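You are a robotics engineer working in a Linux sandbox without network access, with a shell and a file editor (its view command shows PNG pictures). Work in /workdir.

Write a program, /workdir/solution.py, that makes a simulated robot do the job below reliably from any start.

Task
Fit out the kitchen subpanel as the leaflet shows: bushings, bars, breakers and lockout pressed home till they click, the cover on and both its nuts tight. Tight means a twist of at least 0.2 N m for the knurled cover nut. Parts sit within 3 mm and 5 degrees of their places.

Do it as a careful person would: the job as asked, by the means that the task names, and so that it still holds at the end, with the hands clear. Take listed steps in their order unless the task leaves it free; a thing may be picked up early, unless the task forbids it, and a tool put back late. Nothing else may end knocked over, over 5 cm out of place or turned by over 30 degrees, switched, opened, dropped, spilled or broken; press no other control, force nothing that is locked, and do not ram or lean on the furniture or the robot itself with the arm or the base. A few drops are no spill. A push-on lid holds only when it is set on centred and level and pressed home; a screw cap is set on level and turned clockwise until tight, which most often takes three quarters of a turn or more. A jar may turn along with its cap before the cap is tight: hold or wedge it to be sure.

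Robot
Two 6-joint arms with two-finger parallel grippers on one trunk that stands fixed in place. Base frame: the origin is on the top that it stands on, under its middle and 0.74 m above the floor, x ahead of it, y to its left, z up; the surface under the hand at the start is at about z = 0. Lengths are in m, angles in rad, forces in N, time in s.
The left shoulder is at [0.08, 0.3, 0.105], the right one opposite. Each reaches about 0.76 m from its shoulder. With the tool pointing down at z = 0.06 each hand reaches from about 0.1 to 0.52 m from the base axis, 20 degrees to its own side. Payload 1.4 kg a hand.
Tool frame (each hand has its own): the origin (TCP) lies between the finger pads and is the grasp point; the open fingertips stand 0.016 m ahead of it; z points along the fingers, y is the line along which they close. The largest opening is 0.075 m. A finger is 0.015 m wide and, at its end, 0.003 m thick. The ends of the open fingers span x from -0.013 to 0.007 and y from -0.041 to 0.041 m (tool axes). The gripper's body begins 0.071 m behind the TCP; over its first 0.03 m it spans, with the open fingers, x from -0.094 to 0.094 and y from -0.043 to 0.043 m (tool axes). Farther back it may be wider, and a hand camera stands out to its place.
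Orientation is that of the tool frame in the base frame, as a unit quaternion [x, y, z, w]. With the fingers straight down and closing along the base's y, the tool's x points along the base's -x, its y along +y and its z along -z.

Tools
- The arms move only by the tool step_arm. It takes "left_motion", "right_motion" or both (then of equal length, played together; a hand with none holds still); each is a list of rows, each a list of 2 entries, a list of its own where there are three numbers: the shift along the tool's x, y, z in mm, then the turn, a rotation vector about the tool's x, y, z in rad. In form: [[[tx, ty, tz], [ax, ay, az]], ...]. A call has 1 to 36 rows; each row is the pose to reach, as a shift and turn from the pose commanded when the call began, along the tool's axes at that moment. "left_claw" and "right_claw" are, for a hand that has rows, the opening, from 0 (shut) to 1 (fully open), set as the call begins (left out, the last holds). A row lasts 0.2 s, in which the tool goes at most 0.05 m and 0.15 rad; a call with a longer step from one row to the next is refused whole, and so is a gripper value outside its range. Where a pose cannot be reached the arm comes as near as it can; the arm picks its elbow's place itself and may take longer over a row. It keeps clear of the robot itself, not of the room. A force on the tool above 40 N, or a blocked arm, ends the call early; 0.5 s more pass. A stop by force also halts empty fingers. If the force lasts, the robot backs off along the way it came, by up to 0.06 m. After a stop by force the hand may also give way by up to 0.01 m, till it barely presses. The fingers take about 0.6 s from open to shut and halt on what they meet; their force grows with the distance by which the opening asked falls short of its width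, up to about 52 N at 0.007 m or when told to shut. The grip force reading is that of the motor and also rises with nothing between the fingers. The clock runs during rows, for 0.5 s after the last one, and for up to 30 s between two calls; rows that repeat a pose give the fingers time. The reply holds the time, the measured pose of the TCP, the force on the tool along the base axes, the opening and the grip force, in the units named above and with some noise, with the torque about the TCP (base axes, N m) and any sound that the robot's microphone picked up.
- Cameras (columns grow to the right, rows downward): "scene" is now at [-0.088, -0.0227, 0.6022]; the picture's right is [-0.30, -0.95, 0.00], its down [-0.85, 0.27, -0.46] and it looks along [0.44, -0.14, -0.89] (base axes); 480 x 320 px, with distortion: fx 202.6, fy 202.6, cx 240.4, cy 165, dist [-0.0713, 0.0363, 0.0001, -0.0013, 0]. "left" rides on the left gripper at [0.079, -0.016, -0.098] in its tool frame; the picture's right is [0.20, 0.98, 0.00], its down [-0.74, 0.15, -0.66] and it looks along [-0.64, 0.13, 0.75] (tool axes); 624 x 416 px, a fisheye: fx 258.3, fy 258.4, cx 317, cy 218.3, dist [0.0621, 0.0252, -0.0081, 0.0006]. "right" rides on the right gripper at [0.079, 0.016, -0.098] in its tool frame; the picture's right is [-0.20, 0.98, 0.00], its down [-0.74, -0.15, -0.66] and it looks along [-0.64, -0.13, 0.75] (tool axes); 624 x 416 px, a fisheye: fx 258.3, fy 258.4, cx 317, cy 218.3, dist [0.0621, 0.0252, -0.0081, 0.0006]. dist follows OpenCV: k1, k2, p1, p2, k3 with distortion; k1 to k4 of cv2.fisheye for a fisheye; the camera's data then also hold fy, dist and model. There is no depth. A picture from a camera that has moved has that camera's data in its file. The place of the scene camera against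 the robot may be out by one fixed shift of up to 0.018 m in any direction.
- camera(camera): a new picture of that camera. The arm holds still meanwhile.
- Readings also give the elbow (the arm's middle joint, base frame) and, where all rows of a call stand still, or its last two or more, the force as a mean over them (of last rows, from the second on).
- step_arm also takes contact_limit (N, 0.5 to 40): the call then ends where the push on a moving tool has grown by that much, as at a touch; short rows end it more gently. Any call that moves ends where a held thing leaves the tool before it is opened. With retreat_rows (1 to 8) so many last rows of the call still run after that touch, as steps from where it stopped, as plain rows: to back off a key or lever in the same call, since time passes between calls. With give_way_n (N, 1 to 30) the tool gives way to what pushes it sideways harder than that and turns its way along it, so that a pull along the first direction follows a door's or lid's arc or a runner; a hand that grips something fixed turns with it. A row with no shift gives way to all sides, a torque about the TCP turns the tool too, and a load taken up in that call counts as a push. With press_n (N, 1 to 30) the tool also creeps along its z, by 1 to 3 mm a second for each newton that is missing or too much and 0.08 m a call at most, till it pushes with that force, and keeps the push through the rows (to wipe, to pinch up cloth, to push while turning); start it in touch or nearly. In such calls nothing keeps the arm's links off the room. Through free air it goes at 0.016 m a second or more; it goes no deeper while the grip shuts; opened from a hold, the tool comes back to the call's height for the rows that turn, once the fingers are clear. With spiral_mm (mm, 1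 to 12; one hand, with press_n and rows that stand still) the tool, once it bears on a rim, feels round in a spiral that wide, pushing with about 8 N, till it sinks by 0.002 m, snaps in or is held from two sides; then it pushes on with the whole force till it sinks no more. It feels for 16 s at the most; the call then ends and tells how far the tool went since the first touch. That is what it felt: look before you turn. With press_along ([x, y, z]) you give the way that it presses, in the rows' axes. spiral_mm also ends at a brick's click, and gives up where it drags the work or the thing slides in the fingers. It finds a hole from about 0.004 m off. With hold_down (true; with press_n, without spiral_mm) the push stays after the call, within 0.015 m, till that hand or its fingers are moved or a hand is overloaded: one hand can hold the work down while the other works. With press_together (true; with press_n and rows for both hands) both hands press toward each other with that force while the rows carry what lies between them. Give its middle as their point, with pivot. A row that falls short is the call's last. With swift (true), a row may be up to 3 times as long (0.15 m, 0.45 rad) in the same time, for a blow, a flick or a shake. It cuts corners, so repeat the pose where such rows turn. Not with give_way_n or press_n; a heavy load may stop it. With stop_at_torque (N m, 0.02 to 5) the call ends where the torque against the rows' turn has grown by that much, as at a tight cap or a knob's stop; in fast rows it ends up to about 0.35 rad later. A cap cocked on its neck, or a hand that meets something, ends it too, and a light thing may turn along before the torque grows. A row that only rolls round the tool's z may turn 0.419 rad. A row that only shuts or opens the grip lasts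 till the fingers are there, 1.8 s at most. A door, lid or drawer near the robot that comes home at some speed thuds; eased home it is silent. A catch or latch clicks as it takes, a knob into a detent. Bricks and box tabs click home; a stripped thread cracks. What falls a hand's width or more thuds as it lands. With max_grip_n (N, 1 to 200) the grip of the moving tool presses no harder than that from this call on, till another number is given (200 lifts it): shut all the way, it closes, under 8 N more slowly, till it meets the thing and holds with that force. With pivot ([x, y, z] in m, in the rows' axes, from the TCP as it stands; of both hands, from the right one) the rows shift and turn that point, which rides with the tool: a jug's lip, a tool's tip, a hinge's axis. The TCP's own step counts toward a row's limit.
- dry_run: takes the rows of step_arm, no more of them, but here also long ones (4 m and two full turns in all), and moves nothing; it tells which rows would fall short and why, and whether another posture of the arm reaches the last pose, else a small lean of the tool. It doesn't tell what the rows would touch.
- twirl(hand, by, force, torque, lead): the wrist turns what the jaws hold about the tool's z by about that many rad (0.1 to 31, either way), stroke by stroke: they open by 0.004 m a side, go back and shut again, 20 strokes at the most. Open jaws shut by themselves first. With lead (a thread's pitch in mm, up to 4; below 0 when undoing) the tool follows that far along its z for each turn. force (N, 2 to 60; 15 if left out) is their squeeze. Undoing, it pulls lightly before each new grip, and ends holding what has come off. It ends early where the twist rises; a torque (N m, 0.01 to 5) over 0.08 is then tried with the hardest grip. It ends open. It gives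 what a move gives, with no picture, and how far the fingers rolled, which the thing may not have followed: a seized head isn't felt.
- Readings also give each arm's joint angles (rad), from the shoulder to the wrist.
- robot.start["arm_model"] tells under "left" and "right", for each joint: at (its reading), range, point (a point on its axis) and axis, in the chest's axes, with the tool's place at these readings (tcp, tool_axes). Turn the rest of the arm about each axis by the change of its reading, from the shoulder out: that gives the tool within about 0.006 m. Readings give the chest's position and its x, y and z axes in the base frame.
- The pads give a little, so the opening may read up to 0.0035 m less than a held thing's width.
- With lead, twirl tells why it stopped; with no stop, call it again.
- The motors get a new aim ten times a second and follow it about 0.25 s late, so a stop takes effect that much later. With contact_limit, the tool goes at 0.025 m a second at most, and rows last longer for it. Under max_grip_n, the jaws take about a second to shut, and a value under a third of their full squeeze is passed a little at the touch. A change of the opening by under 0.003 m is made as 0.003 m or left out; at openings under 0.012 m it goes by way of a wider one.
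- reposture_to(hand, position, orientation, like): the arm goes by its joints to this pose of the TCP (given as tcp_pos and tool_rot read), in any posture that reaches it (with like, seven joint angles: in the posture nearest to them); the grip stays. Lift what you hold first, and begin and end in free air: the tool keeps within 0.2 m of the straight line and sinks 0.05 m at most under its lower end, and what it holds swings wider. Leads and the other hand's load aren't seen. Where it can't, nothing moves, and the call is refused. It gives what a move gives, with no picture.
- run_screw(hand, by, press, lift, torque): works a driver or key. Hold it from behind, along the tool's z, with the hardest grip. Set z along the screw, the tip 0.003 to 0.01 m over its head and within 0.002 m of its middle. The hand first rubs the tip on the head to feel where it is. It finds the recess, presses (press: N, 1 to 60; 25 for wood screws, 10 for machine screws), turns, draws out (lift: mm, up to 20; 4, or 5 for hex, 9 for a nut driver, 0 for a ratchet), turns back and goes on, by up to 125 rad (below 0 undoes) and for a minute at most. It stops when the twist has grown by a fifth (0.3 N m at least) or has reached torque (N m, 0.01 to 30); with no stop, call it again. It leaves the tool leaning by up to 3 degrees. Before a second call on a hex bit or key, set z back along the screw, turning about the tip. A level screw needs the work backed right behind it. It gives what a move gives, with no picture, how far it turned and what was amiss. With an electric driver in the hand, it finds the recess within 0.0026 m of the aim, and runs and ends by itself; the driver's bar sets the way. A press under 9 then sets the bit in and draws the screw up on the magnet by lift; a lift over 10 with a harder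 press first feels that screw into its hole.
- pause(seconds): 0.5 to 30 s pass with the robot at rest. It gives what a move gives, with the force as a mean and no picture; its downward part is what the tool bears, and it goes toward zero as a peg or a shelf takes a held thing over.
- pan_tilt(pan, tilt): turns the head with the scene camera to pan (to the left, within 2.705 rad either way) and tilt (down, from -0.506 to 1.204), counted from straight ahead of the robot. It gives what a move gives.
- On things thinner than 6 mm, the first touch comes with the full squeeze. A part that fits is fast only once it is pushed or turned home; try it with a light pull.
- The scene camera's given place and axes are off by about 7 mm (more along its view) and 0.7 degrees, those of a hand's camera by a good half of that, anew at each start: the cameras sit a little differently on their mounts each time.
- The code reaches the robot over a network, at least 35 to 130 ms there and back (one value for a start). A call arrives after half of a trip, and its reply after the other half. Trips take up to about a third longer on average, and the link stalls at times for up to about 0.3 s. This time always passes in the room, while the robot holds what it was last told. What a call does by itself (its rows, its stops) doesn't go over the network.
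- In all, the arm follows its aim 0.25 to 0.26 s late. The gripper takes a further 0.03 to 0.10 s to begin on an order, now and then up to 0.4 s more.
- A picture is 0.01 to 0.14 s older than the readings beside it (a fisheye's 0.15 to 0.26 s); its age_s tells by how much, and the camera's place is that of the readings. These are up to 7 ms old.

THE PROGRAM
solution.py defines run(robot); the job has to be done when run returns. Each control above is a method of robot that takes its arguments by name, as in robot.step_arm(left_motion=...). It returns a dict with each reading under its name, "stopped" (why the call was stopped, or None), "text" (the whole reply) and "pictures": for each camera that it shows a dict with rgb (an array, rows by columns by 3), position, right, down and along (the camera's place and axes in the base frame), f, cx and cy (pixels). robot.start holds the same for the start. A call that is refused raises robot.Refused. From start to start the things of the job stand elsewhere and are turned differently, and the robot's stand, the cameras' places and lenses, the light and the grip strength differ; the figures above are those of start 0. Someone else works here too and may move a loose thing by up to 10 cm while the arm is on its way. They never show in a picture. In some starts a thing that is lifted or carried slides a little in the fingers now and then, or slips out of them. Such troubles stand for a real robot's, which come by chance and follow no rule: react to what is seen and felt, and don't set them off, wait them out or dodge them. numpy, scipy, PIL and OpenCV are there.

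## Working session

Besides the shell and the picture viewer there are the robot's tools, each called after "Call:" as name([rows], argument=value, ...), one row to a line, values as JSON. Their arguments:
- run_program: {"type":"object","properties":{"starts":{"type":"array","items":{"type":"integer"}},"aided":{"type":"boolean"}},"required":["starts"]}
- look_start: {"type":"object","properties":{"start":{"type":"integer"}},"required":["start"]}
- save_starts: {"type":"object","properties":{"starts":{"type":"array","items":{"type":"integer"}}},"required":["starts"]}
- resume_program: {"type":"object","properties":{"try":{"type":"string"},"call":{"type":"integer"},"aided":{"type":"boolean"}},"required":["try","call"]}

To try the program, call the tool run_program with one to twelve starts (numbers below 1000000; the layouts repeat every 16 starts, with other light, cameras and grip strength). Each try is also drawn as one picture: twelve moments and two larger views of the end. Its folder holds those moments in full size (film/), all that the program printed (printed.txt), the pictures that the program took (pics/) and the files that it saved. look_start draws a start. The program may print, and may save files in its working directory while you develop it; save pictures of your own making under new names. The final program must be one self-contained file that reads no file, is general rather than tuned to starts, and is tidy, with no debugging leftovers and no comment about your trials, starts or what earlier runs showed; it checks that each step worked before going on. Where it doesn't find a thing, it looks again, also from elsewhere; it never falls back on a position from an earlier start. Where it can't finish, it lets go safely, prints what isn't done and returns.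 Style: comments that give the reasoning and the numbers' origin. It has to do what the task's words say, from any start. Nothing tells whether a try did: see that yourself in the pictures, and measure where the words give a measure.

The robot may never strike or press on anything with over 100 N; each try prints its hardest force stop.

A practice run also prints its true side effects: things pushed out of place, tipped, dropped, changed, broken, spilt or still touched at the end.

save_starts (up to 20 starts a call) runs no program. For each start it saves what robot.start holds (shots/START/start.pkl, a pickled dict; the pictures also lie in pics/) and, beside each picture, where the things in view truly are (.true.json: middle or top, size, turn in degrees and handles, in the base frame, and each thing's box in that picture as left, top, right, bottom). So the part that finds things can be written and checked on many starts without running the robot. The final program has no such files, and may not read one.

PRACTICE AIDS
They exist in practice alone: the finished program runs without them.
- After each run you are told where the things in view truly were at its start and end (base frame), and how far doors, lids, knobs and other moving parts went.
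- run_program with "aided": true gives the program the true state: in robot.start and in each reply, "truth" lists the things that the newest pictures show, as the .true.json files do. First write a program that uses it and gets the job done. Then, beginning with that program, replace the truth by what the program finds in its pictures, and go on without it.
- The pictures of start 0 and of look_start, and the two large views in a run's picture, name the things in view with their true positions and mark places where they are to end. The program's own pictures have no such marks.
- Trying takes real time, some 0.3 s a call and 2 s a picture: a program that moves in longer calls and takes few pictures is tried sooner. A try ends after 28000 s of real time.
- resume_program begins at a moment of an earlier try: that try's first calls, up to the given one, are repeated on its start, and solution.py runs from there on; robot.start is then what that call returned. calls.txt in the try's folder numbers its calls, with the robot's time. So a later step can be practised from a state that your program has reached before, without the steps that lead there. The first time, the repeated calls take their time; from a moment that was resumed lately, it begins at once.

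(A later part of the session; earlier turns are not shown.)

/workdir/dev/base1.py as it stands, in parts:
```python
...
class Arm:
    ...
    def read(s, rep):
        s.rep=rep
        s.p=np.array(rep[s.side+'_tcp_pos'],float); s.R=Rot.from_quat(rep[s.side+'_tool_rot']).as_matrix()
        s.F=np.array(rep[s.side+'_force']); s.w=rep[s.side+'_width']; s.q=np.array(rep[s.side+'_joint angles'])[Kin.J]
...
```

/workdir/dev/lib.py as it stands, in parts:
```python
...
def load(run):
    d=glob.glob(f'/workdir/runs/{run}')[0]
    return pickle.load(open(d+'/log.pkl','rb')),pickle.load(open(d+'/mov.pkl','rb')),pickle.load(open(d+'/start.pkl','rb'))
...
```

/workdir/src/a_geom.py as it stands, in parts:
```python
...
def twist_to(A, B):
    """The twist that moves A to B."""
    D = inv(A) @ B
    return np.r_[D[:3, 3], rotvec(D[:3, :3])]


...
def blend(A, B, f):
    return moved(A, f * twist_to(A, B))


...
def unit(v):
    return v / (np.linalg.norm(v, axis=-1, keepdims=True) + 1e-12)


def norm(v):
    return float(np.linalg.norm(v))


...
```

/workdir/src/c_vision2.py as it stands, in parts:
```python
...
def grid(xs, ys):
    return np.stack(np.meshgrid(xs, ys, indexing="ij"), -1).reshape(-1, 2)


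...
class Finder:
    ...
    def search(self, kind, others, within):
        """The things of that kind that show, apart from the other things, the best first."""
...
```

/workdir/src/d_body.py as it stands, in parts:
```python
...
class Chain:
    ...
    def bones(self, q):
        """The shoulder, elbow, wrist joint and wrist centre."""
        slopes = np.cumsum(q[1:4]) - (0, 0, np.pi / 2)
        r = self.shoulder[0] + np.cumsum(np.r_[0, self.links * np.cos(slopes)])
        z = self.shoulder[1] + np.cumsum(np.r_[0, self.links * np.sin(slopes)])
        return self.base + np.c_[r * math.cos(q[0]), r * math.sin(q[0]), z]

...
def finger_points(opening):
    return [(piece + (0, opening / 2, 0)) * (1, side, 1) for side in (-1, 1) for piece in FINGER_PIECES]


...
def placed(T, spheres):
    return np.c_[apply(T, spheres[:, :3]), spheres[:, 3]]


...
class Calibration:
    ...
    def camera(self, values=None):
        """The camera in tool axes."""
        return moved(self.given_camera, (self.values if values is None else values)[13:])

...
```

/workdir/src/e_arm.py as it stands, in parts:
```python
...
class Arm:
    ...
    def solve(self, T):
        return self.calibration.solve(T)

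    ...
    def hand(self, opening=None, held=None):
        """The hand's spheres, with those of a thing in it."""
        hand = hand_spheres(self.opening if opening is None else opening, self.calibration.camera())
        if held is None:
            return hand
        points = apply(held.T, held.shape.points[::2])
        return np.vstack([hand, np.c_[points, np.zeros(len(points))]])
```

```bash
cd /workdir; cat src/c_vision.py src/c_vision2.py
```

```text
# ----------------------------------------------------------------------------
# Seeing: a shape is laid over a picture and moved until its edges lie on the
# picture's edges.  That gives its pose against the camera to a few tenths of a
# millimetre, whatever the arm's readings are worth.
# ----------------------------------------------------------------------------

class Thing:
    """A shape at a pose in the base frame."""

    def __init__(self, kind, T, shape=None):
        self.kind, self.T, self.shape = kind, T, shape or SHAPES[kind]
        self.seen_in = None  # the view that its pose comes from
        self.facing = 0.0    # how much better it has fitted this way round than turned about
        self.shunned = []    # ways of facing the hand in which the part wasn't seen or was missed

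    def at(self, T):
        return Thing(self.kind, T, self.shape)

    @property
    def middle(self):
        return apply(self.T, self.shape.middle)

    def distance(self, points):
        return self.shape.distance(apply(inv(self.T), points))


# share: how many of the edge points that should show were found; count: how many should show.
Fit = namedtuple("Fit", "T information share count")
Trace = namedtuple("Trace", "depth thing solid tint")


class View:
    """A picture, where its camera is believed to be, and which pixels the hand leaves free."""

    def __init__(self, pic, place):
        self.lens, self.place = Lens(pic), place
        self.rgb = pic["rgb"].astype(np.float32)
        self.light = tint(cv2.GaussianBlur(self.rgb, (0, 0), 0.8))[..., 0]
        self.free = np.ones(self.rgb.shape[:2], np.uint8)
        if self.lens.fisheye:  # its picture is a disc as wide as the frame
            self.free = cv2.circle(0 * self.free, self.lens.c.round().astype(int), self.lens.size[0] // 2 - 6, 1, -1)

    def pixel(self, X):
        return self.lens.pixel(apply(inv(self.place), X))

    def rays(self, uv):
        return self.lens.ray(uv) @ self.place[:3, :3].T

    def hide(self, points, rim=2):
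        """Marks what a convex body with these points hides."""
        hull = cv2.convexHull(self.pixel(points).round().astype(np.int32))
        cv2.fillConvexPoly(self.free, hull, 0)
        cv2.polylines(self.free, [hull], True, 0, 2 * rim)

    def inside(self, X):
        X = apply(inv(self.place), X)
        uv = self.lens.pixel(X)
        return (X[:, 2] > 0.3 * np.linalg.norm(X, axis=1)) & (uv > 2).all(1) & (uv < np.subtract(self.lens.size, 3)).all(1)

    def shows(self, X):
        ok = self.inside(X)
        u, v = self.pixel(X[ok]).round().astype(int).T
        ok[ok] = self.free[v, u] > 0
        return ok

    def trace(self, things, uv):
        """What the pixels should show if the things stood on the bare bench."""
        rays, eye, n = self.rays(uv), self.place[:3, 3], len(uv)
        out = Trace(np.full(n, np.inf), np.full(n, -1), np.zeros(n, int), np.tile(tint(COLOURS["wood"]), (n, 1)))
        for i, thing in enumerate(things):
            to = thing.middle - eye
            near = np.flatnonzero(to @ to - np.maximum(rays @ to, 0) ** 2 < thing.shape.radius ** 2)
            if len(near):
                depth, solid, face = thing.shape.cast(apply(inv(thing.T), eye), rays[near] @ thing.T[:3, :3])
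                first = depth < out.depth[near]
                near, solid = near[first], solid[first]
                out.depth[near], out.thing[near], out.solid[near] = depth[first], i, solid
                out.tint[near] = thing.shape.tint[solid] - thing.shape.shade[solid] * (face[first, None] != 2)
        return out

    def normals(self, X, D):
        """The pixels of edge points, the normals of their edges, and how broadside the edges are seen."""
        uv = self.pixel(X)
        along = (self.pixel(X + 1e-4 * D) - uv) / 1e-4
        broad = np.linalg.norm(along, axis=1) * np.linalg.norm(X - self.place[:3, 3], axis=1) / self.lens.f[0]
        return uv, unit(along)[:, ::-1] * (-1, 1), broad

    def outline(self, thing, others):
        """The thing's edge points that should show as a step in colour:
        points, normals in the picture, the steps, and weights."""
        eye = self.place[:3, 3]
        edges = thing.shape.edges(apply(inv(thing.T), eye))
        shown = self.shows(apply(thing.T, edges[0]))
        P, D, K, weight = (column[shown] for column in edges)
        X = apply(thing.T, P)
        uv, N, broad = self.normals(X, D @ thing.T[:3, :3].T)
        hits = self.trace([thing] + others, np.vstack([uv + s * N for s in (-0.3, 0.3, -1.6, 1.6)]))
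        depth, which, solid, colour = (a.reshape(4, len(P), *a.shape[1:]) for a in hits)
        own = (which[:2] == 0) & (solid[:2] == K)
        hidden = ~own & (depth[:2] < np.linalg.norm(X - eye, axis=1) - 3 * MM)
        # The lens blurs edges that lie close together into one step, of which this edge must make a fair part.
        own_step, step = colour[1] - colour[0], colour[3] - colour[2]
        alone = np.linalg.norm(step - own_step, axis=1) < 0.5 * np.linalg.norm(step, axis=1)
        # A mere change of shade carries a gleam and shifts with the light.
        mere_shade = np.abs(own_step[:, 1:]).max(1) + np.maximum(np.abs(own_step[:, 0]) - SHADE, 0) < 1e-3
        ok = own.any(0) & ~hidden.any(0) & (broad > 0.3) & (np.linalg.norm(step, axis=1) > 0.17) \
            & (alone | ~mere_shade & ((own_step * step).sum(1) > 0.35 * (step ** 2).sum(1)))
        # Bare metal mirrors the room, so only the picture can tell on which side of its edge it is brighter.
        shiny = thing.shape.shiny[K] & ok
        if shiny.any():
            before, after = (map_coordinates(self.light, (uv + s * N)[shiny].T[::-1], order=1, mode="nearest") for s in (-2, 2))
            step[shiny, 0] = after - before
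            step[shiny] = unit(step[shiny]) * np.maximum(np.linalg.norm(step[shiny], axis=1, keepdims=True), 0.25)
        return P[ok], N[ok], step[ok], (weight * np.minimum(1, broad) * np.where(alone & (shiny | ~mere_shade), 1, 0.3))[ok]

    def find_edges(self, uv, N, step, reach):
        """Along each normal: how far off the expected step in colour lies, and how clear it is."""
        s = np.arange(-reach - 1.5, reach + 1.6, 0.5)
        profile = 0
        for aside in (-1, 0, 1):
            at = (uv[:, None] + s[:, None] * N[:, None] + aside * (N[:, None, ::-1] * (1, -1))).astype(np.float32)
            profile = profile + cv2.remap(self.rgb, at, None, cv2.INTER_CUBIC, borderMode=cv2.BORDER_REPLICATE) / 3
        colour, s, i = tint(np.maximum(profile, 0)), s[2:-2], np.arange(len(uv))
        # The lens spreads an edge so that about 0.45 of a sure step lies within two pixels.
        rise = np.einsum("nsc,nc->ns", colour[:, 4:] - colour[:, :-4], step / (0.45 * (step ** 2).sum(1))[:, None])
        peak = np.pad((rise[:, 1:-1] >= rise[:, :-2]) & (rise[:, 1:-1] > rise[:, 2:]), ((0, 0), (1, 1)))
        score = peak * np.clip(rise, 0, 1) * np.exp(-0.5 * (s / reach) ** 2)
        j = score.argmax(1)
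        # In logs the peak leans to the dark side, so the edge is placed by the plain values.
        across = profile[i, np.minimum(j + 5, len(s) + 3)] - profile[i, np.maximum(j - 1, 0)]
        plain = np.einsum("nsc,nc->ns", profile[:, 4:] - profile[:, :-4], across)
        mass = np.maximum(plain - 0.5 * plain[i, j, None], 0) * (np.abs(s - s[j, None]) <= 1.6)
        found = (score[i, j] > 0.12) & (mass.sum(1) > 0)
        return (mass * s).sum(1) / (mass.sum(1) + 1e-9), found * np.clip(rise[i, j], 0, 1)

    def adjust(self, T, spread, outline, reaches):
        """Moves the pose T, known to within `spread` (a twist of sigmas), onto the picture's edges,
        seeking them within ever fewer pixels."""
        start, prior = T, np.diag(np.asarray(spread, float) ** -2.0)
        fit = Fit(T, np.zeros((6, 6)), 0.0, 0)
        for reach in reaches:
            P, N, step, weight = outline(T)
            if len(P) < 10:
                return Fit(T, np.zeros((6, 6)), 0.0, len(P))
            local = inv(self.place) @ T
            X = apply(local, P)
            off, clear = self.find_edges(self.lens.pixel(X), N, step, reach)
            A = np.einsum("na,nak->nk", N, self.lens.slope(X)) @ local[:3, :3]
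            J, d = np.c_[A, np.cross(P, A)], np.zeros(6)
            # An edge is good to half a pixel, but neighbours err alike: count 60 points at most.
            trust, weight = weight, weight * clear * min(1, 60 / weight.sum()) / 0.5 ** 2
            for scale in reach * np.array([1.0, 0.6, 0.4, 0.3, 0.3]):
                w = weight / (1 + ((off - J @ d) / scale) ** 2) ** 2
                information = (J.T * w) @ J
                d = np.linalg.solve(information + prior, J.T @ (w * off) + prior @ twist_to(T, start))
            T = moved(T, d)
            fit = Fit(T, information, float(np.average((np.abs(off - J @ d) < 0.9) & (clear > 0.25), weights=trust)), len(P))
        return fit

    def fit(self, thing, others, spread, reaches=(6, 4, 2.5, 2)):
        return self.adjust(thing.T, spread, lambda T: self.outline(thing.at(T), others), reaches)

    def edges_on(self, thing, others):
        """Like `outline`, but the edges that this very picture shows on the thing, screws and print included."""
        root = np.sqrt(cv2.GaussianBlur(self.rgb, (0, 0), 0.8) + 12)  # in roots the grain is the same everywhere
        gy, gx = np.gradient(root, axis=(0, 1))
        strength = np.sqrt((gx * gx + gy * gy).sum(2))
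        v, u = np.nonzero((strength > 0.16) & (self.free > 0))
        turn = np.arctan2(2 * (gx * gy).sum(2), (gx * gx - gy * gy).sum(2))[v, u] / 2
        uv, N = np.c_[u, v].astype(float), np.c_[np.cos(turn), np.sin(turn)]

        def beside(image, s):
            return map_coordinates(image, (uv + s * N).T[::-1], order=1, mode="nearest")

        ridge = strength[v, u] > np.maximum(beside(strength, -1), beside(strength, 1))
        uv, N = uv[ridge], N[ridge]
        step = np.stack([beside(channel, 2) - beside(channel, -2) for channel in np.moveaxis(tint(root ** 2 - 12), 2, 0)], 1)
        off, clear = self.find_edges(uv, N, step, 1.5)
        uv = uv + off[:, None] * N
        sides = [self.trace([thing] + others, uv + s * N) for s in (-2.5, 0, 2.5)]
        depth = np.min([np.where(side.thing == 0, side.depth, np.inf) for side in sides], 0)
        ok = np.isfinite(depth) & (clear > 0.5) & (np.abs(off) < 1)
        P = apply(inv(thing.T), self.place[:3, 3] + self.rays(uv[ok]) * depth[ok, None])
        return P, N[ok], step[ok], np.minimum(1, np.linalg.norm(step[ok], axis=1) / 0.3)


def spread_of(shift, height, tilt, turn):
    """Sigmas of a pose, from mm and degrees."""
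    return np.array([shift * MM, shift * MM, height * MM, tilt * DEG, tilt * DEG, turn * DEG])


# ----------------------------------------------------------------------------
# Finding: patches of a thing's colour give places to try; there its whole
# colouring is matched for a rough pose, which the edge fit then has to confirm.
# ----------------------------------------------------------------------------

BENCH = np.array([(0.0, -0.78), (0.75, 0.48)])  # the bench top ahead of the robot: least and greatest x, y

# For each kind: the colour that gives it away, that patch's middle and width (mm), the angle after
# which it looks the same (degrees), and how far its middle may be from where the patch seems to be.
Mark = namedtuple("Mark", "colour middle width period span")
MARKS = dict(box=Mark("green", (-30, -52, 22), 30, 360, 30), cover=Mark("label", (-68, 0, 3), 30, 360, 24),
             bushing=Mark("orange", (0, 0, 16), 26, 0, 9), nut=Mark("brass", (0, 0, 9), 22, 0, 9),
             neutral=Mark("white", (0, 0, 10), 14, 180, 33), ground=Mark("green", (0, 0, 8), 14, 180, 33),
             lockout=Mark("red", (0, 0, 14), 20, 180, 21), main=Mark("black", (0, 0, 40), 50, 360, 30),
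             yellow=Mark("yellow", (0, 0, 51), 24, 360, 21), blue=Mark("blue", (0, 0, 51), 24, 360, 21),
             white=Mark("white", (0, 0, 40), 28, 360, 30))
BREAKERS, BARS = ("main", "yellow", "blue", "white"), ("neutral", "ground")
FEW = 28  # fewer edge points than this can't tell whether a thing is there


def grid(xs, ys):
    return np.stack(np.meshgrid(xs, ys, indexing="ij"), -1).reshape(-1, 2)


def on_bench(xy):
    return ((xy >= BENCH[0]) & (xy <= BENCH[1])).all(-1)


def overlap(thing, others):
    """Whether the thing's core lies where another thing already is."""
    core = apply(thing.T, thing.shape.middle + np.outer((-0.6, -0.3, 0, 0.3, 0.6), thing.shape.half * (1, 1, 0)))
    return any(other.distance(core).min() < (15 if other.kind == "leaflet" else 2) * MM for other in others)


class Finder:
    """Looks for things in one view."""

    def __init__(self, view):
        self.view, self.maps = view, {}
        # Brightness and colour cast differ from picture to picture; the bench's wood is the standard.
        rgb = cv2.GaussianBlur(view.rgb, (0, 0), 0.7)
        spots = np.c_[grid(*np.linspace(*BENCH, 90).T), np.zeros(90 * 90)]
        u, v = view.pixel(spots[view.shows(spots)]).round().astype(int).T
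        wood = rgb[v, u][np.linalg.norm((tint(rgb[v, u]) - tint(COLOURS["wood"]))[:, 1:], axis=1) < 0.22]
        self.tint = tint(rgb * (np.divide(COLOURS["wood"], np.median(wood, axis=0)) if len(wood) > 50 else 1))

    def likeness(self, colour):
        """From 0 to 1 for each pixel: how well it passes for that material, lit or in shade.
        Saturation changes with the light far more than hue does."""
        if colour not in self.maps:
            level, a, b = tint(COLOURS[colour])
            strength = math.hypot(a, b)
            light, x, y = np.moveaxis(self.tint, -1, 0)
            darkest = level - (0.3 if colour in ("white", "paper") else 0.6)  # darker white would be grey
            off = ((light - np.clip(light, darkest, level + 0.3)) / 0.12) ** 2 \
                + (((a * x + b * y) / strength - strength) / (0.05 + 0.19 * strength)) ** 2 \
                + ((a * y - b * x) / strength / (0.05 + 0.06 * strength)) ** 2
            self.maps[colour] = np.float32(1 / (1 + (off / 3) ** 2))
        return self.maps[colour]

    def evidence(self, colour, X):
        """For each point: up to 1 where it shows in that colour, down to -1 where bare wood shows, 0 if hidden."""
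        if ("evidence", colour) not in self.maps:
            own = self.likeness(colour)
            wood = self.likeness("wood")
            self.maps["evidence", colour] = (own - 0.3 * (1 - own) - 0.7 * wood * (1 - own)) * self.view.free
        uv = self.view.pixel(X).astype(np.float32)
        return cv2.remap(self.maps["evidence", colour], uv, None, cv2.INTER_LINEAR, borderValue=0)

    def patches(self, kind, others, most=6, within=np.inf):
        """Middles of the clearest patches of the kind's colour that none of the other things explains."""
        mark, cell = MARKS[kind], 4 * MM
        xs, ys = (np.arange(a, b, cell) for a, b in BENCH.T)
        X = np.c_[grid(xs, ys), np.full(len(xs) * len(ys), mark.middle[2] * MM)]
        level = np.zeros(len(X), np.float32)
        eye = self.view.place[:3, 3]
        behind = eye + (X - eye) * eye[2] / (eye[2] - X[0, 2])  # beyond the bench there is wall, as pale as a part
        seen = np.flatnonzero(self.view.shows(X) & on_bench(behind[:, :2]) & (np.linalg.norm(X - eye, axis=1) < within))
        uv = self.view.pixel(X[seen])
        u, v = uv.round().astype(int).T
        level[seen] = self.likeness(mark.colour)[v, u] * (1 - 0.7 * self.likeness("wood")[v, u])
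        coloured = level[seen] > 0.15
        if coloured.any():
            level[seen[coloured]] *= self.view.trace(others, uv[coloured]).thing < 0
        level = cv2.GaussianBlur(level.reshape(len(xs), len(ys)), (0, 0), 0.35 * mark.width * MM / cell).ravel()
        found = []
        while len(found) < most and level.max() > 0.17:
            found.append(X[level.argmax()])
            level[np.linalg.norm(X - found[-1], axis=1) < (mark.span + mark.width / 2) * MM] = 0
        return found

    def pattern(self, thing, others):
        """Points on the thing's visible skin and just outside its outline, in its own axes, by colour."""
        view, eye = self.view, self.view.place[:3, 3]
        uv = view.pixel(apply(thing.T, thing.shape.points))
        cell = max(1.0, np.sqrt(np.ptp(uv, axis=0).prod() / (3000 if thing.shape.radius > 0.1 else 350)))
        us, vs = (np.arange(a - 2.5 * cell, b + 2.5 * cell, cell) for a, b in zip(uv.min(0), uv.max(0)))
        uv = grid(us, vs)
        hits, clear = view.trace([thing] + others, uv), view.trace([thing], uv).thing < 0
        skin = hits.thing == 0
        ring = clear & (hits.thing < 0) & (cv2.dilate(np.uint8(skin).reshape(len(us), -1), np.ones((5, 5))).ravel() > 0)
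        depth = np.where(skin, hits.depth, norm(thing.middle - eye))
        P = apply(inv(thing.T), eye + view.rays(uv) * depth[:, None])
        colours = np.array([s.colour for s in thing.shape.solids])[hits.solid * skin]
        return {c: P[skin & (colours == c)] for c in set(colours[skin])}, P[ring]

    def match(self, thing, others, shifts):
        """How well the thing's colouring fits at each level shift of its pose, from -1 to 1."""
        (skin, ring), key = self.pattern(thing, others), MARKS[thing.kind].colour
        if not skin:
            return np.full(len(shifts), -1.0)
        total, weights = 0, 0
        for colour, P in skin.items():  # a small patch of its own colour tells more than its size
            weight = np.sqrt(len(P)) * (2 if colour == key else 1)
            total += weight * self.evidence(colour, apply(thing.T, P[::1 + len(P) // 150]) + shifts[:, None]).mean(1)
            weights += weight
        if len(ring) == 0:
            return total / weights
        spill = self.evidence(key, apply(thing.T, ring[::1 + len(ring) // 150]) + shifts[:, None])
        return total / weights - np.maximum(spill, 0).mean(1)

    def poses_at(self, kind, patch, others, turns=None):
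        """The likeliest upright poses, each with its match, of a thing whose mark is near that patch."""
        mark = MARKS[kind]
        steps = np.linspace(-1, 1, 11) * mark.span * MM
        shifts = np.c_[grid(steps, steps), np.zeros(len(steps) ** 2)]
        found = []
        for yaw in np.arange(-mark.period / 2, mark.period / 2 + 1e-3 * (not mark.period), 12) * DEG if turns is None else turns:
            T = flat(*(patch - rot(UP * yaw) @ mark.middle * MM)[:2], yaw)
            scores = self.match(Thing(kind, T), others, shifts)
            found.append((scores.max(), shifted(T, shifts[scores.argmax()])))
        best = []
        for score, T in sorted(found, key=lambda f: -f[0]):
            if all(abs(wrap(yaw_of(T) - yaw_of(other), mark.period * DEG)) > 20 * DEG for _, other in best):
                best.append((score, T))
        return [(score, T) for score, T in best[:3] if score > best[0][0] - 0.15]

    def confirm(self, kind, T, others, height=3):
        """Fits the edges from a rough pose.  Returns a mark out of 1 for edges and colouring, and the fit."""
        fit = self.view.fit(Thing(kind, T), others, spread_of(6, height, 1, 10), (7, 5, 3, 2, 2))
        match = self.match(Thing(kind, fit.T), others, np.zeros((1, 3)))[0] if fit.count >= FEW else 0.0
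        return (2 * fit.share + match) / 3 * np.clip(match / 0.25, 0, 1), fit

    def best_of(self, kind, poses, others):
        return max((self.confirm(kind, T, others) for T in poses), key=lambda tried: tried[0], default=(0.0, None))

    def face(self, thing, others):
        """A breaker's ends differ only by its handle and screw, so the evidence of views is added up."""
        if thing.kind in BREAKERS and thing.facing < 0.25:
            (mark, fit), (turned, other) = (self.confirm(thing.kind, thing.T @ flat(0, 0, a), others) for a in (0, np.pi))
            thing.facing += (mark - turned) * min(1.0, fit.count / 200) ** 2
            if thing.facing < 0:
                thing.T, thing.facing = other.T, -thing.facing

    def refind(self, thing, others):
        """The mark and fit of a known thing.  From one posture to the next it seems to move some mm."""
        best = self.best_of(thing.kind, [thing.T], others)
        if best[0] < 0.65:
            mark = MARKS[thing.kind]
            turns = yaw_of(thing.T) + (np.array([-12, 0, 12]) * DEG if mark.period else np.zeros(1))
            poses = [T for _, T in self.poses_at(thing.kind, apply(thing.T, np.array(mark.middle) * MM), others, turns)]
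            best = max(best, self.best_of(thing.kind, poses, others), key=lambda tried: tried[0])
        if thing.kind in BARS:  # the steps at a bar's end are a few mm apart and easily taken for one another
            poses = [moved(best[1].T, np.array([0, y * MM, 0, 0, 0, 0])) for y in (-9, -6, -3, 3, 6, 9)]
            best = max(best, self.best_of(thing.kind, poses, others), key=lambda tried: tried[0])
        return best

    def search(self, kind, others, within):
        """The things of that kind that show, apart from the other things, the best first."""
        found = []
        for patch in self.patches(kind, others, within=within):
            around = others + [thing for _, thing in found]
            mark, fit = self.best_of(kind, [T for match, T in self.poses_at(kind, patch, around) if match > 0.05], around)
            if mark > 0.56 and fit.count >= 45 and not overlap(Thing(kind, fit.T), around):
                found.append((mark, Thing(kind, fit.T)))
        return [thing for _, thing in sorted(found, key=lambda f: -f[0])]

    def leaflet(self, box):
        """The leaflet stands behind the box: its pale lower margin, with wood before and beside it."""
        slant = SHAPES["leaflet"].lean
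        edge = [(0, y, z) for y in np.linspace(-0.2, 0.2, 30) for z in (0.003, 0.009)]
        sides = [(0, y, z) for y in (-0.207, -0.2, 0.2, 0.207) for z in np.linspace(0.01, 0.25, 14)]
        around = [(x, y, 0) for y in np.linspace(-0.22, 0.22, 30) for x in (-0.006, -0.018)]
        around += [(0, y, z) for y in (-0.23, -0.217, 0.217, 0.23) for z in np.linspace(0.0, 0.1, 12)]
        places = apply(box.T, np.c_[grid(np.arange(0.11, 0.31, 0.005), np.arange(-0.2, 0.12, 0.006)), np.zeros(40 * 54)])
        hidden = copy.copy(self.view)
        hidden.free = self.view.free.copy()
        hidden.hide(apply(box.T, box.shape.points), 1)
        paper = (self.likeness("paper") * (self.tint[..., 0] > tint(COLOURS["wood"])[0]) - self.likeness("wood")) * hidden.free
        best = (-np.inf, None)
        for yaw in yaw_of(box.T) + np.arange(-25, 26, 2.5) * DEG:
            inner, outer = (cv2.remap(paper, self.view.pixel(np.array(P) @ slant @ rot(UP * yaw).T + places[:, None])
                                      .astype(np.float32), None, cv2.INTER_LINEAR).mean(1) for P in (edge + sides, around))
            k = (inner - outer).argmax()
            best = max(best, (inner[k] - outer[k], flat(*places[k, :2], yaw)), key=lambda b: b[0])
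        return best
```

```bash
cd /workdir; cat dev/mv.py; cd dev; python mv.py 014_start21 18 26 | cut -c1-330; python mv.py 014_start21 33 37 | cut -c1-330; grep -E "  bench|at grasp" ../runs/013_start5/dev.txt | cut -c1-120 | head -40
```

```text
from lib import *
log,mov,st=load(sys.argv[1])
for i in range(int(sys.argv[2]),int(sys.argv[3])):
    m=mov[i]; s=m['side']; r=m['rep']
    print(i+1,m['tag'],s,f"{r['time']:.0f}",(m['T'][:3,3]*1000).round(1),'q',m['q'].round(2),'lag',((m['aim'][:3,3]-r[s+'_tcp_pos'])*1000).round(1),'F',r[s+'_force'],'w',round(r[s+'_width']*1000,1),{k.replace(s+'_',''):(round(v,2) if isinstance(v,float) else v) for k,v in m['args'].items() if k!='press_along'},(r['stopped'] or '')[30:70])
19 survey right 72 [ 238.4 -121.7  111.6] q [ 0.66  1.51 -1.59  0.04  0.02 -0.63] lag [-1.1  1.4 -0.6] F [-2.9, -1.9, -1.6] w 44.9 {'motion': 8, 'claw': 0.6} 
20 survey right 75 [ 238.6 -121.2  101.1] q [ 0.67  1.51 -1.63  0.08  0.02 -0.63] lag [-1.2  0.9  9.9] F [-0.2, -0.4, 1.4] w 44.9 {'motion': 15, 'press_n': 2} 
21 survey right 77 [ 239.3 -120.   109.8] q [ 0.67  1.51 -1.59  0.05  0.03 -0.63] lag [-1.9 -0.3  1.2] F [0.5, -1.2, -1.4] w 44.9 {'motion': 4} 
22 survey right 78 [ 224.9 -120.5  111.9] q [ 0.7   1.55 -1.63  0.05  0.03 -0.66] lag [-1.5  0.  -0.8] F [3.5, 1.7, 0.3] w 44.9 {'motion': 3, 'claw': 0.6} 
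23 survey right 82 [ 222.5 -121.2  100.7] q [ 0.7   1.55 -1.67  0.08  0.03 -0.67] lag [ 1.   0.7 10.3] F [-0.1, -1.3, 0.1] w 44.9 {'motion': 15, 'press_n': 2} 
24 survey right 83 [ 224.4 -119.7  110.9] q [ 0.7   1.55 -1.63  0.05  0.03 -0.67] lag [-1.  -0.8  0.2] F [-1.2, -2.0, -1.6] w 44.9 {'motion': 4} 
25 survey right 84 [ 213.9 -121.7  110.6] q [ 0.72  1.58 -1.67  0.05  0.03 -0.69] lag [-0.5  1.   0.4] F [2.0, 0.5, 1.7] w 44.9 {'motion': 2, 'claw': 0.6} 
26 survey right 88 [ 212.1 -122.5  100.7] q [ 0.72  1.58 -1.71  0.08  0.03 -0.69] lag [ 1.4  1.9 10.2] F [1.6, -0.3, 0.6] w 44.9 {'motion': 15, 'press_n': 2} 
34 survey right 104 [ 210.8 -120.1  110.1] q [ 0.62  1.33 -1.5  -0.15  0.22 -0.56] lag [ 0.  -0.5 -0.1] F [-2.6, -1.7, 0.0] w 44.9 {'motion': 6, 'claw': 0.6} 
35 survey right 108 [ 210.5 -120.2   89.2] q [ 0.62  1.32 -1.57 -0.08  0.22 -0.56] lag [ 0.5 -0.3 20.8] F [-0.5, 0.0, 1.6] w 44.9 {'motion': 15, 'press_n': 2} 
36 survey right 110 [ 211.5 -120.   107.1] q [ 0.62  1.33 -1.51 -0.14  0.22 -0.56] lag [-0.6 -0.6  2.9] F [0.7, 1.0, -2.3] w 44.9 {'motion': 5} 
37 survey right 111 [ 196.  -121.7  111.5] q [ 0.64  1.38 -1.56 -0.14  0.23 -0.58] lag [-0.1  0.8 -1.4] F [3.6, 0.4, 0.4] w 44.9 {'motion': 3, 'claw': 0.6} 
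[85s p16 m24]   bench 2.4 [ 0.3 -0.3  4.4]
[90s p16 m29]   at grasp [ 0.5 -0.6 -0.7] [-2.2  4.  -0.8]
[142s p22 m56]   bench 2.5 [ 0.7 -0.4  5.3]
[146s p22 m60]   at grasp [-0.   0.5  0.5] [-0.5  3.2 -0.1]
[190s p28 m84]   bench 2.5 [ 2.1 -3.5  8.5]
[191s p28 m85]   at grasp [-0.3  0.1 -1. ] [ 0.2 -0.3 -1.9]
[248s p37 m116]   bench 2.1 [0.4 1.3 4.8]
[251s p37 m119]   at grasp [ 0.1 -0.1  0.9] [ 2.4 -0.7 -1.4]
[290s p42 m138]   bench 1.7 [3.1 2.1 3.3]
[295s p42 m143]   at grasp [ 1.9 -0.6  0.2] [-8.2 -4.8 -0.4]
[358s p48 m165]   bench 7.7 [ 6.7 -1.   5.6]
[363s p48 m170]   at grasp [0.8 0.5 2.4] [-7.4  1.8 -1.1]
[403s p52 m184]   bench 1.1 [0.9 1.6 3.6]
[408s p52 m189]   at grasp [-0.   0.2  0.1] [ 0.  -1.1 -0.7]
[450s p56 m211]   at grasp [-0.1  0.5 -0.5] [-3.6  0.8  0.3]
[501s p62 m241]   at grasp [-0.  -0.2  2. ] [ 3.3 -2.8  6.5]
[543s p67 m264]   at grasp [-0.5  0.4  1.9] [-2.3 -0.1  1.7]
[588s p72 m291]   at grasp [-0.6  1.1  1.8] [ 3.6 -3.6  4.9]
[634s p77 m317]   at grasp [-0.   0.3  2.2] [-2.1  0.5  3.6]
[680s p82 m344]   at grasp [-0.2  0.8  2.7] [ 1.2 -0.8  3.4]
[719s p87 m365]   at grasp [-0.3  0.2  2.3] [0.9 0.  4.9]
[764s p93 m391]   at grasp [0.1 0.4 1.1] [-2.6 -4.  -1.3]
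[825s p102 m421]   bench 2.6 [-1.7  0.5  2.4]
[829s p102 m425]   at grasp [-0.5 -0.3  0.4] [ 4.6 -2.4 -1. ]
[869s p106 m443]   bench 1.4 [1.8 4.2 6.2]
[872s p106 m447]   at grasp [0.3 0.3 0.8] [-2.8 -5.3 -1.2]
[1092s p117 m541]   bench 1.3 [-1.7  0.9  3. ]
[1098s p117 m546]   at grasp [ 2.2 -0.2 -3.4] [-1.   0.8  2.6]
[1137s p121 m561]   bench 1.0 [-1.7 -4.7  1.6]
[1139s p121 m563]   at grasp [0.3 0.4 0.3] [ 0.   0.9 -1.5]
[1321s p126 m635]   bench 2.8 [ 0.3 -0.6  5.5]
[1325s p126 m639]   at grasp [0.4 0.2 1. ] [-1.1 -0.1  0.5]
```

```bash
cd /workdir; cat dev/devlog.py; python - <<'E'
import pickle,collections,re
d=pickle.load(open('runs/014_start21/dry.pkl','rb'))
c=collections.Counter(re.sub(r'[-\d.]+','#',t)[:260] for q,T,t in d)
for k,v in c.most_common(12): print(v,k)
E
```

```text
import pickle as _pk, time as _time, os as _os
np.set_printoptions(suppress=True,linewidth=190,precision=3)
TW=np.array([1000]*3+[1/DEG]*3)
_LOG=[];_MOV=[];_N=[0];_TAG=['']; _JOB=[None]
def dev_tag(t): _TAG[0]=t
def dev_picture(arm,pic,view):
    j=_JOB[0]
    _LOG.append(dict(name=_TAG[0],pic=pic,side=arm.side,q=arm.q.copy(),w=arm.opening,cal=arm.calibration.values.copy(),place=view.place.copy(),T=arm.T,time=arm.reply.get('time'),held=arm.held and (arm.held.kind,arm.held.T.copy()),
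        things=[(t.kind,t.T.copy()) for t in j.dev_things()] if j else []))
def dev_move(arm,args):
    r=arm.reply
    extra=[l for l in r['text'].split('\n') if l and not any(l.startswith(x) for x in ('left_','right_','time','chest','head','left joints allow','right joints allow'))]
    _MOV.append(dict(tag=_TAG[0],side=arm.side,aim=arm.aim.copy(),q=arm.q.copy(),T=arm.T,bias=arm.bias.copy(),args={k:(len(v) if 'motion' in k else v) for k,v in args.items()},rep={k:v for k,v in r.items() if k not in('pictures','text')},extra=extra))
    if extra or r['stopped']: dev_print('  note',arm.side,r['stopped'],extra)
def dev_print(*a):
    with open('dev.txt','a') as f: print(f"[{_MOV[-1]['rep']['time'] if _MOV else 0:.0f}s p{len(_LOG)} m{len(_MOV)}]",*a,file=f)
def dev_save(start=None):
    _pk.dump(_LOG,open('log.pkl','wb')); _pk.dump(_MOV,open('mov.pkl','wb'))
    if start is not None: _pk.dump(start,open('start.pkl','wb'))
def dev_candidate(*a): pass
class Counting:
    """robot proxy that counts calls like calls.txt does"""
    def __init__(self,robot,start=None,n=0): self._r=robot; self.start=start or robot.start; self.Refused=robot.Refused; self.n=n; self.truth=None
    def __getattr__(self,name):
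        f=getattr(self._r,name)
        def call(**k):
            self.n+=1; r=f(**k)
            if r.get('truth') is not None: self.truth=r['truth']
            return r
        return call
def dev_state(job):
    def arm(a): return dict(values=a.calibration.values,sightings=a.calibration.sightings,fingers=a.calibration.fingers,aim=a.aim,bias=a.bias,reply={k:v for k,v in a.reply.items() if k!='pictures'},
        held=a.held and (a.held.kind,a.held.T),grasp=a.grasp and (tuple(a.grasp.grip),)+tuple(a.grasp[1:]),as_gripped=a.as_gripped,guessed=a.aim_guessed)
    w=job.world
    return dict(arms={a.side:arm(a) for a in job.arms},box=w.box.T,leaflet=w.leaflet.T,fitted=[k for k,s in enumerate(STEPS) if any(s is d for d in w.fitted)],loose=[(p.kind,p.T,p.facing) for p in w.loose],out=job.out.side)
def dev_checkpoint(name=''):
    job=_JOB[0]; dev_print('  ckpt',job.robot.n,name); _pk.dump(dev_state(job),open(f'ckpt_{job.robot.n}.pkl','wb'))
def dev_restore(robot,run,call):
    d=f'/workdir/runs/{run}/'; s=_pk.load(open(d+f'ckpt_{call}.pkl','rb'))
    job=Job(Counting(robot,_pk.load(open(d+'start.pkl','rb')),call)); _JOB[0]=job; job.dev_things=lambda: job.world.things()
    for a in job.arms:
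        e=s['arms'][a.side]; c=a.calibration; c.values,c.sightings,c.fingers=e['values'],e['sightings'],e['fingers']
        a.take({**e['reply'],'text':''}); a.aim,a.bias,a.as_gripped,a.aim_guessed=e['aim'],e['bias'],e['as_gripped'],e['guessed']
        a.held=e['held'] and Thing(*e['held']); a.grasp=e['grasp'] and Grasp(Grip(*e['grasp'][0]),*e['grasp'][1:])
    w=job.world; w.box=Thing('box',s['box']); w.leaflet=Thing('leaflet',s['leaflet'])
    for k in s['fitted']: w.add_to_box(STEPS[k])
    for k,T,f in s['loose']:
        t=Thing(k,T); t.facing=f; w.loose.append(t)
    job.out=job.right if s['out']=='right' else job.left
    return job
def dev_truth(word):
    t=_JOB[0].robot.truth
    t=t.get('things',t) if isinstance(t,dict) else t or []
    return [{k:v for k,v in e.items() if k not in('box','name','size')} for e in t if word in e.get('name','')]
367 every row is in reach
57 right hand would fall short: row # (row #: the arm would meet the robot's body; short by # m and # rad; no clear posture reaches the last pose from here; it does with the tool turned by [#, #, #] rad about the base axes)
56 right hand would fall short: row # (row #: the arm would meet the robot's body; short by # m and # rad; no clear posture reaches the last pose from here)
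11 right hand would fall short: row # (row #: the arm would meet the robot's body; short by # m and # rad; another posture of the arm reaches the last pose)
5 right hand would fall short: row # (row #: joint # at its end (# is at the shoulder); short by # m and # rad; another posture of the arm reaches the last pose)
2 right hand would fall short: row # (row #: joint # at its end (# is at the shoulder); short by # m and # rad; no clear posture reaches the last pose from here; it does with the tool turned by [#, #, #] rad about the base axes)
1 right hand would fall short: row # (row #: joint #, # at its end (# is at the shoulder); short by # m and # rad; another posture of the arm reaches the last pose)
1 right hand would fall short: row # (row #: joint # at its end (# is at the shoulder); short by # m and # rad; no clear posture reaches the last pose from here)
```

```bash
cd /workdir; cat dev/lib.py; cat > dev/t30.py <<'E'
from lib import *
d=pickle.load(open('../runs/014_start21/dry.pkl','rb'))
log,mov,st=load('014_start21')
class R: start=st
arm=Arm(R,'right'); hand=arm.hand(0.045)
ch=arm.chain
print(ch.base,ch.shoulder,ch.links,ch.wrist,arm.calibration.camera()[:3,3])
rows=[]
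for q,T,t in d:
    if 'at its end' in t: continue
    bad='meet' in t
    sp=placed(T,hand); b=ch.bones(q)
    f=[]
    for ax in (np.linspace(b[0],b[1],30),np.linspace(ch.base,ch.base+(0,0,0.1),10),np.linspace((-0.03,0,0),(-0.03,0,0.5),40)):
        g=(np.linalg.norm(sp[:,None,:3]-ax,axis=2)-sp[:,3:]); i,j=np.unravel_index(g.argmin(),g.shape)
        f+=[g.min()*1000,i,j]
    m=re.search(r'short by ([\d.]+) m and ([\d.]+) rad',t)
    rows.append([bad]+f+[float(m.group(1)) if m else 0, float(m.group(2)) if m else 0])
rows=np.array(rows); print(len(hand), [len(x) for x in finger_points(0.045)])
import matplotlib; matplotlib.use('Agg'); import matplotlib.pyplot as plt
fig,ax=plt.subplots(1,3,figsize=(16,6))
for a,(i,j) in zip(ax,((1,4),(1,7),(4,7))):
    a.scatter(rows[:,i],rows[:,j],c=np.where(rows[:,0]>0,'r','g'),s=10); a.set_xlim(0,200); a.set_ylim(0,250); a.grid()
plt.savefig('../tmp/a.png',dpi=80)
E
cd dev; python t30.py
```

```text
import os,sys,pickle,json,glob,time
os.environ['OMP_NUM_THREADS']='1'; os.environ['OPENBLAS_NUM_THREADS']='1'
for _f in sorted(glob.glob('/workdir/src/*.py')): exec(compile(open(_f).read(),_f,'exec'))
np.set_printoptions(suppress=True,linewidth=190,precision=3)
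TW=np.array([1000]*3+[1/DEG]*3)
NAME={'subpanel cover':'cover','cable bushing':'bushing','white neutral bar':'neutral','green ground bar':'ground','wide main breaker':'main','yellow topped breaker':'yellow','blue topped breaker':'blue','white topped breaker':'white','knurled cover nut':'nut'}
def start(s): return pickle.load(open(f'/workdir/shots/{s}/start.pkl','rb'))
def truth(s):
    th={}
    for c in ('scene','left','right'):
        for t in json.load(open(f'/workdir/shots/{s%16}/pics/000_{c}.true.json'))['things']:
            if t['name'] in NAME: th[(NAME[t['name']],tuple(t['centre']))]=t['yaw']+90
    return [Thing(k[0],flat(k[1][0],k[1][1],v*DEG)) for k,v in th.items()]
def draw(view,things,sc=2,gamma=0.75,pts=()):
    im=cv2.resize(view.rgb[...,::-1],None,fx=sc,fy=sc,interpolation=cv2.INTER_CUBIC); im=np.clip((np.maximum(im,0)/255.)**gamma*270,0,255).astype(np.uint8)
    for t in things:
        P=view.outline(t,[o for o in things if o is not t])[0]
        for u in view.pixel(apply(t.T,P)): cv2.circle(im,tuple(((u+0.5)*sc-0.5).round().astype(int)),1 if sc>3 else 0,(255,0,255),-1)
    for u in pts: cv2.circle(im,tuple(((u+0.5)*sc-0.5).round().astype(int)),1 if sc>3 else 0,(0,255,255),-1)
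    return np.ascontiguousarray(im[::-1,::-1] if view.lens.fisheye else im)
def tile(ims,cols,out='/workdir/tmp/a.png',names=None):
    ims=[np.ascontiguousarray(i) for i in ims]
    for i,n in zip(ims,names or []): cv2.putText(i,str(n),(4,14),0,0.5,(0,255,255),1)
    h=max(i.shape[0] for i in ims); w=max(i.shape[1] for i in ims)
    ims=[cv2.copyMakeBorder(i,0,h-i.shape[0],0,w-i.shape[1],0) for i in ims]
    while len(ims)%cols: ims.append(np.zeros_like(ims[0]))
    cv2.imwrite(out,np.vstack([np.hstack(ims[i:i+cols]) for i in range(0,len(ims),cols)]))
class FakeRobot:
    def __init__(self,st): self.start=st
def dev_picture(*a): pass
def dev_print(*a): print(*a)
def dev_tag(*a): pass
def dev_checkpoint(*a): pass
def dev_move(*a): pass
def load(run):
    d=glob.glob(f'/workdir/runs/{run}')[0]
    return pickle.load(open(d+'/log.pkl','rb')),pickle.load(open(d+'/mov.pkl','rb')),pickle.load(open(d+'/start.pkl','rb'))
def view_from(arms,e,cal=None):
    a=arms[e['side']]; a.q=e['q']; a.opening=e['w']; a.calibration.values=e['cal'] if cal is None else cal
    return a.view_of(e['pic'])
def labelled():
    for e in pickle.load(open('/workdir/tmp/set.pkl','rb')):
        v=View(e['pic'],e['place']); v.free=e['free']
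        loose=[]
        for k,T,sh in e['loose']:
            t=Thing(k,T); t.sh=sh; loose.append(t)
        yield e,v,[Thing(k,T) for k,T in e['fixed']],loose
def dev_candidate(*a): pass
def world_of(run,i):
    """the World at picture i: fitted steps are read from dev.txt"""
    import re
    log,mov,st=load(run); arms={k:Arm(FakeRobot(st),k) for k in ('left','right')}; return log,arms,fitted_at(run)
def fitted_at(run):
    import re
    out=[]; k=None
    for l in open(glob.glob(f'/workdir/runs/{run}')[0]+'/dev.txt'):
        if '=====' in l: k=int(l.split('=====')[1].split()[0])
        if 'DONE' in l: out.append((int(re.search(r' p(\d+)',l).group(1)),k))
    return out
def box_at(log,arms,fitted,i):
    w=World(list(arms.values())); w.box=Thing('box',log[min(i,len(log)-1)]['things'][0][1])
    for p,k in fitted:
        if p<=i: w.add_to_box(STEPS[k])
    return w
def residual_picture(v,t,others,sc=3,gamma=0.6,reach=3):
    im=draw(v,[],sc,gamma)[::-1,::-1].copy(); P,N,step,w=v.outline(t,others); uv=v.pixel(apply(t.T,P)); off,cl=v.find_edges(uv,N,step,reach)
    for u,n,o,c in zip(uv,N,off,cl):
        p=tuple(((u+0.5)*sc-0.5).round().astype(int)); good=c>0.25 and abs(o)<0.9
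        cv2.circle(im,p,1 if sc<5 else 2,(0,255,0) if good else (255,0,255) if c>0.25 else (0,0,255),-1)
        if c>0.25 and not good: cv2.line(im,p,tuple(((u+o*n+0.5)*sc-0.5).round().astype(int)),(255,255,0),1)
    return im[::-1,::-1].copy()
_BOXES={}
def box_shape(fitted):
    key=tuple(fitted)
    if key not in _BOXES:
        w=World([]); w.box=Thing('box',np.eye(4))
        for k in fitted: w.add_to_box(STEPS[k])
        _BOXES[key]=w.box.shape
    return _BOXES[key]
def set2():
    for e in pickle.load(open('/workdir/tmp/set2.pkl','rb')):
        v=View(e['pic'],e['place']); v.free=e['free']
        yield e,v,Thing('box',e['box'],box_shape(e['fitted'])),[Thing(*t) for t in e['things']],[Thing(*t) for t in e['held']]
[ 0.06 -0.3   0.  ] [0.02  0.105] [0.264 0.252 0.074] [-0.044 -0.    -0.166] [ 0.079  0.016 -0.098]
802 [124, 196, 56, 124, 196, 56]Traceback (most recent call last):
  File "/workdir/dev/t30.py", line 20, in <module>
    import matplotlib; matplotlib.use('Agg'); import matplotlib.pyplot as plt
    ^^^^^^^^^^^^^^^^^
ModuleNotFoundError: No module named 'matplotlib'
```

```bash
cd /workdir/dev; python - <<'E'
import re
s=open('t30.py').read()
s=s[:s.index('import matplotlib')]
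s+='''
for name,i in (('upper',1),('ped',4),('mast',7)):
    others=[j for j in (1,4,7) if j!=i]
    print(name)
    for lo in range(15,130,8):
        m=(rows[:,i]>=lo)&(rows[:,i]<lo+8)&(rows[:,others].min(1)>lo+8)
        print(' ',lo,int((rows[m,0]==0).sum()),int(rows[m,0].sum()),end=' |')
    print()
ok=rows[rows[:,0]==0]; print('OK closest'); print(ok[np.argsort(ok[:,[1,4,7]].min(1))[:14],1:10].round(0))
bad=rows[rows[:,0]==1]; print('BAD farthest'); print((bad[np.argsort(-bad[:,[1,4,7]].min(1))[:22],1:]*([1]*9+[1000,100])).round(0))
'''
open('t30.py','w').write(s)
E
python t30.py
```

```text
[ 0.06 -0.3   0.  ] [0.02  0.105] [0.264 0.252 0.074] [-0.044 -0.    -0.166] [ 0.079  0.016 -0.098]
802 [124, 196, 56, 124, 196, 56]
upper
  15 1 19 |  23 5 36 |  31 12 34 |  39 26 12 |  47 42 9 |  55 45 2 |  63 40 1 |  71 53 0 |  79 49 0 |  87 41 0 |  95 1 0 |  103 0 0 |  111 0 0 |  119 0 0 |  127 0 0 |
ped
  15 0 0 |  23 0 0 |  31 0 0 |  39 0 0 |  47 0 0 |  55 0 0 |  63 0 0 |  71 0 0 |  79 0 0 |  87 0 0 |  95 0 0 |  103 0 0 |  111 0 0 |  119 0 0 |  127 0 0 |
mast
  15 1 1 |  23 1 0 |  31 6 3 |  39 3 1 |  47 6 2 |  55 6 0 |  63 5 0 |  71 7 0 |  79 4 0 |  87 9 0 |  95 0 0 |  103 0 0 |  111 0 0 |  119 0 0 |  127 0 0 |
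OK closest
[[ 21. 793.   0.  36. 793.   9. 144. 752.  13.]
 [ 69. 797.   0.  87. 797.   9.  22. 758.  10.]
 [ 25. 796.  10.  85. 419.   9. 230. 758.  17.]
 [ 27. 796.   9.  78. 796.   9. 313. 796.  15.]
 [ 28. 793.   0.  45. 793.   9. 164. 753.  13.]
 [ 29. 793.   0.  47. 793.   9. 244. 758.   7.]
 [ 71. 797.  17. 158. 383.   8.  30. 758.  11.]
 [ 30. 772.   0.  50. 772.   9. 283. 758.   7.]
 [ 32. 796.  10.  87. 382.   6. 217. 793.  12.]
 [ 99. 793.   0. 119. 793.   9.  33. 752.  10.]
 [ 33. 779.   0.  53. 779.   9. 272. 758.   9.]
 [139. 786.   8. 174. 793.   9.  33. 752.  13.]
 [ 34. 796.   9.  88. 796.   9.  85. 758.  12.]
 [ 34. 796.  12.  96.   6.   9. 231. 793.  17.]]
BAD farthest
[[ 66.  81.   0.  75.   7.   6. 163. 793.  10.  23.   9.]
 [ 62. 787.   0.  82. 787.   9. 181. 793.  10.   3.   0.]
 [ 61. 796.   9.  93.   7.   3. 391. 796.  14.   7.   5.]
 [ 55. 533.   0.  63. 383.   5. 175. 758.  11.   4.   4.]
 [ 54. 796.   5.  77.   6.   3. 334. 796.  12.  32.  19.]
 [ 53. 793.   3.  77. 663.   9.  93. 752.   9.  65.  65.]
 [ 87. 793.   7. 102. 383.   6.  53. 752.   8.  30.  31.]
 [111. 779.   0. 126. 772.   6.  53. 773.  10. 154. 133.]
 [ 52. 793.   3.  65. 377.   3. 352. 758.  10.  14.   7.]
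 [ 51. 201.   0.  72. 201.   9. 131. 793.  12.  59.   9.]
 [ 50. 796.   9.  82. 383.   5. 370. 796.  15.  10.   2.]
 [ 50. 796.   2.  62. 796.   9.  97. 758.   6. 155.  82.]
 [ 48. 287.   0.  56.   7.   3. 174. 793.   6.  21.   7.]
 [ 48. 772.   0.  68. 772.   9. 121. 752.  10.  20.  26.]
 [ 45. 787.   5.  63.   5.   6. 358.   7.   5.   5.   7.]
 [ 45. 796.   3.  65. 796.   9. 354. 796.  11.  94.  24.]
 [ 45. 796.   9.  57.   7.   4. 164. 779.   9.  48.  19.]
 [ 44. 201.   0.  65. 201.   9. 291. 797.  16.   5.   5.]
 [116. 779.   0. 134. 779.   8.  43. 766.  10. 164. 140.]
 [ 42. 796.   4.  52. 796.   9. 174. 758.  11.  37.  44.]
 [ 42. 319.   0.  45.   7.   3. 200. 797.  12.  12.   4.]
 [ 42. 779.   2.  61. 377.   2. 133. 752.   8.  38.  52.]]
```

```bash
cd /workdir/dev; cat > t31.py <<'E'
from lib import *
d=pickle.load(open('../runs/014_start21/dry.pkl','rb'))
log,mov,st=load('014_start21')
class R: start=st
arm=Arm(R,'right'); hand=arm.hand(0.045); ch=arm.chain
A=mov[-1]['aim']
G=np.r_[np.zeros(752),np.ones(42),[2,2],3,[4]*5].astype(int)
def feats(T):
    q=ch.solve(T); sp=placed(T,hand); b=ch.bones(q)
    ax=np.linspace(b[0],b[1],27); g=(np.linalg.norm(sp[:,None,:3]-ax,axis=2)-sp[:,3:]); i,j=np.unravel_index(g.argmin(),g.shape)
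    u=unit(b[1]-b[0]); side=np.array([-np.sin(q[0]),np.cos(q[0]),0]); n=np.cross(side,u)
    p=sp[i,:3]-b[0]
    mast=(np.linalg.norm(sp[:,:2]-(-0.03,0),axis=1)-sp[:,3]).min()
    return g.min()*1000,G[i],p@u*1000,p@n*1000,p@side*1000,mast*1000,q[1]
B=[];O=[]
for q,T,t in d:
    if 'at its end' in t: continue
    m=re.search(r'short by ([\d.]+) m and ([\d.]+) rad',t)
    if m:
        tw=twist_to(A,T); f1=float(m.group(1))/norm(tw[:3]); f2=float(m.group(2))/norm(tw[3:])
        if abs(f1-f2)<0.1: B.append(feats(blend(A,T,1-f1))+(f1,))
    else: O.append(feats(T))
B=np.array(B);O=np.array(O); print(len(B))
B=B[B[:,5]>70]
for g in range(5):
    b=B[B[:,1]==g]; b=b[np.argsort(-b[:,0])]; o=O[O[:,1]==g]; o=o[np.argsort(o[:,0])]
    print('group',g,len(b),'boundary gap',b[:,0].round().astype(int)); print('  top:',b[:6,[0,2,3,4]].round().astype(int).tolist()); print('  ok:',o[:8,[0,2,3,4]].round().astype(int).tolist())
E
python t31.py
```

```text
124
group 0 22 boundary gap [72 56 56 51 51 50 50 50 50 50 49 49 49 49 49 49 49 49 49 48 48 48]
  top: [[72, -24, 66, -17], [56, -11, 43, -34], [56, -17, 53, 2], [51, -15, 47, 11], [51, -23, 45, 1], [50, -26, 43, -7]]
  ok: [[49, -21, 44, 2], [49, -23, 38, -21], [50, -25, 44, -3], [52, -22, 47, -3], [53, -12, 52, -8], [55, -1, 50, -23], [58, -14, 54, 17], [59, -14, 53, -20]]
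group 1 27 boundary gap [63 54 53 53 48 48 47 47 47 46 45 45 45 44 44 44 44 42 42 41 41 40 37 37 35 31 29]
  top: [[63, -25, 70, -14], [54, 32, 66, -9], [53, 31, 65, -14], [53, 1, 66, 1], [48, 37, 59, -18], [48, 50, 61, 5]]
  ok: [[21, -3, 23, -25], [28, 1, 35, -21], [29, -27, 25, -20], [30, -33, 28, -2], [33, -32, 32, 4], [35, -34, 28, 20], [36, 38, 44, -21], [39, -4, 51, -5]]
group 2 0 boundary gap []
  top: []
  ok: [[162, -14, 201, 10]]
group 3 70 boundary gap [64 60 60 49 48 47 46 46 45 43 43 43 42 42 42 42 40 40 40 40 39 39 39 38 37 37 37 37 37 37 36 36 36 36 36 36 35 35 35 35 34 34 34 33 33 33 33 33 32 32 31 31 31 30 30 29 29 29 29 29 28 28 28
 28 28 27 27 27 26 25]
  top: [[64, 80, 60, 60], [60, 85, 65, 49], [60, 61, 55, 59], [49, 44, 28, 65], [48, 42, 23, 66], [47, 84, 51, -45]]
  ok: [[25, 93, 40, -23], [27, 80, 44, -20], [32, 90, 47, 25], [34, 80, 54, -7], [34, 113, 54, 12], [34, 89, 55, -3], [38, 95, 31, -50], [38, 75, 51, 31]]
group 4 3 boundary gap [41 40 40]
  top: [[41, 46, 49, -19], [40, 44, 52, 0], [40, 8, 51, 8]]
  ok: [[43, -31, 34, 30], [44, 36, 56, 4], [45, 98, 30, -48], [50, 38, 61, -6], [51, 83, 63, -1], [52, 57, 62, -16], [53, 56, 63, 16], [56, 107, 48, -47]]
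```

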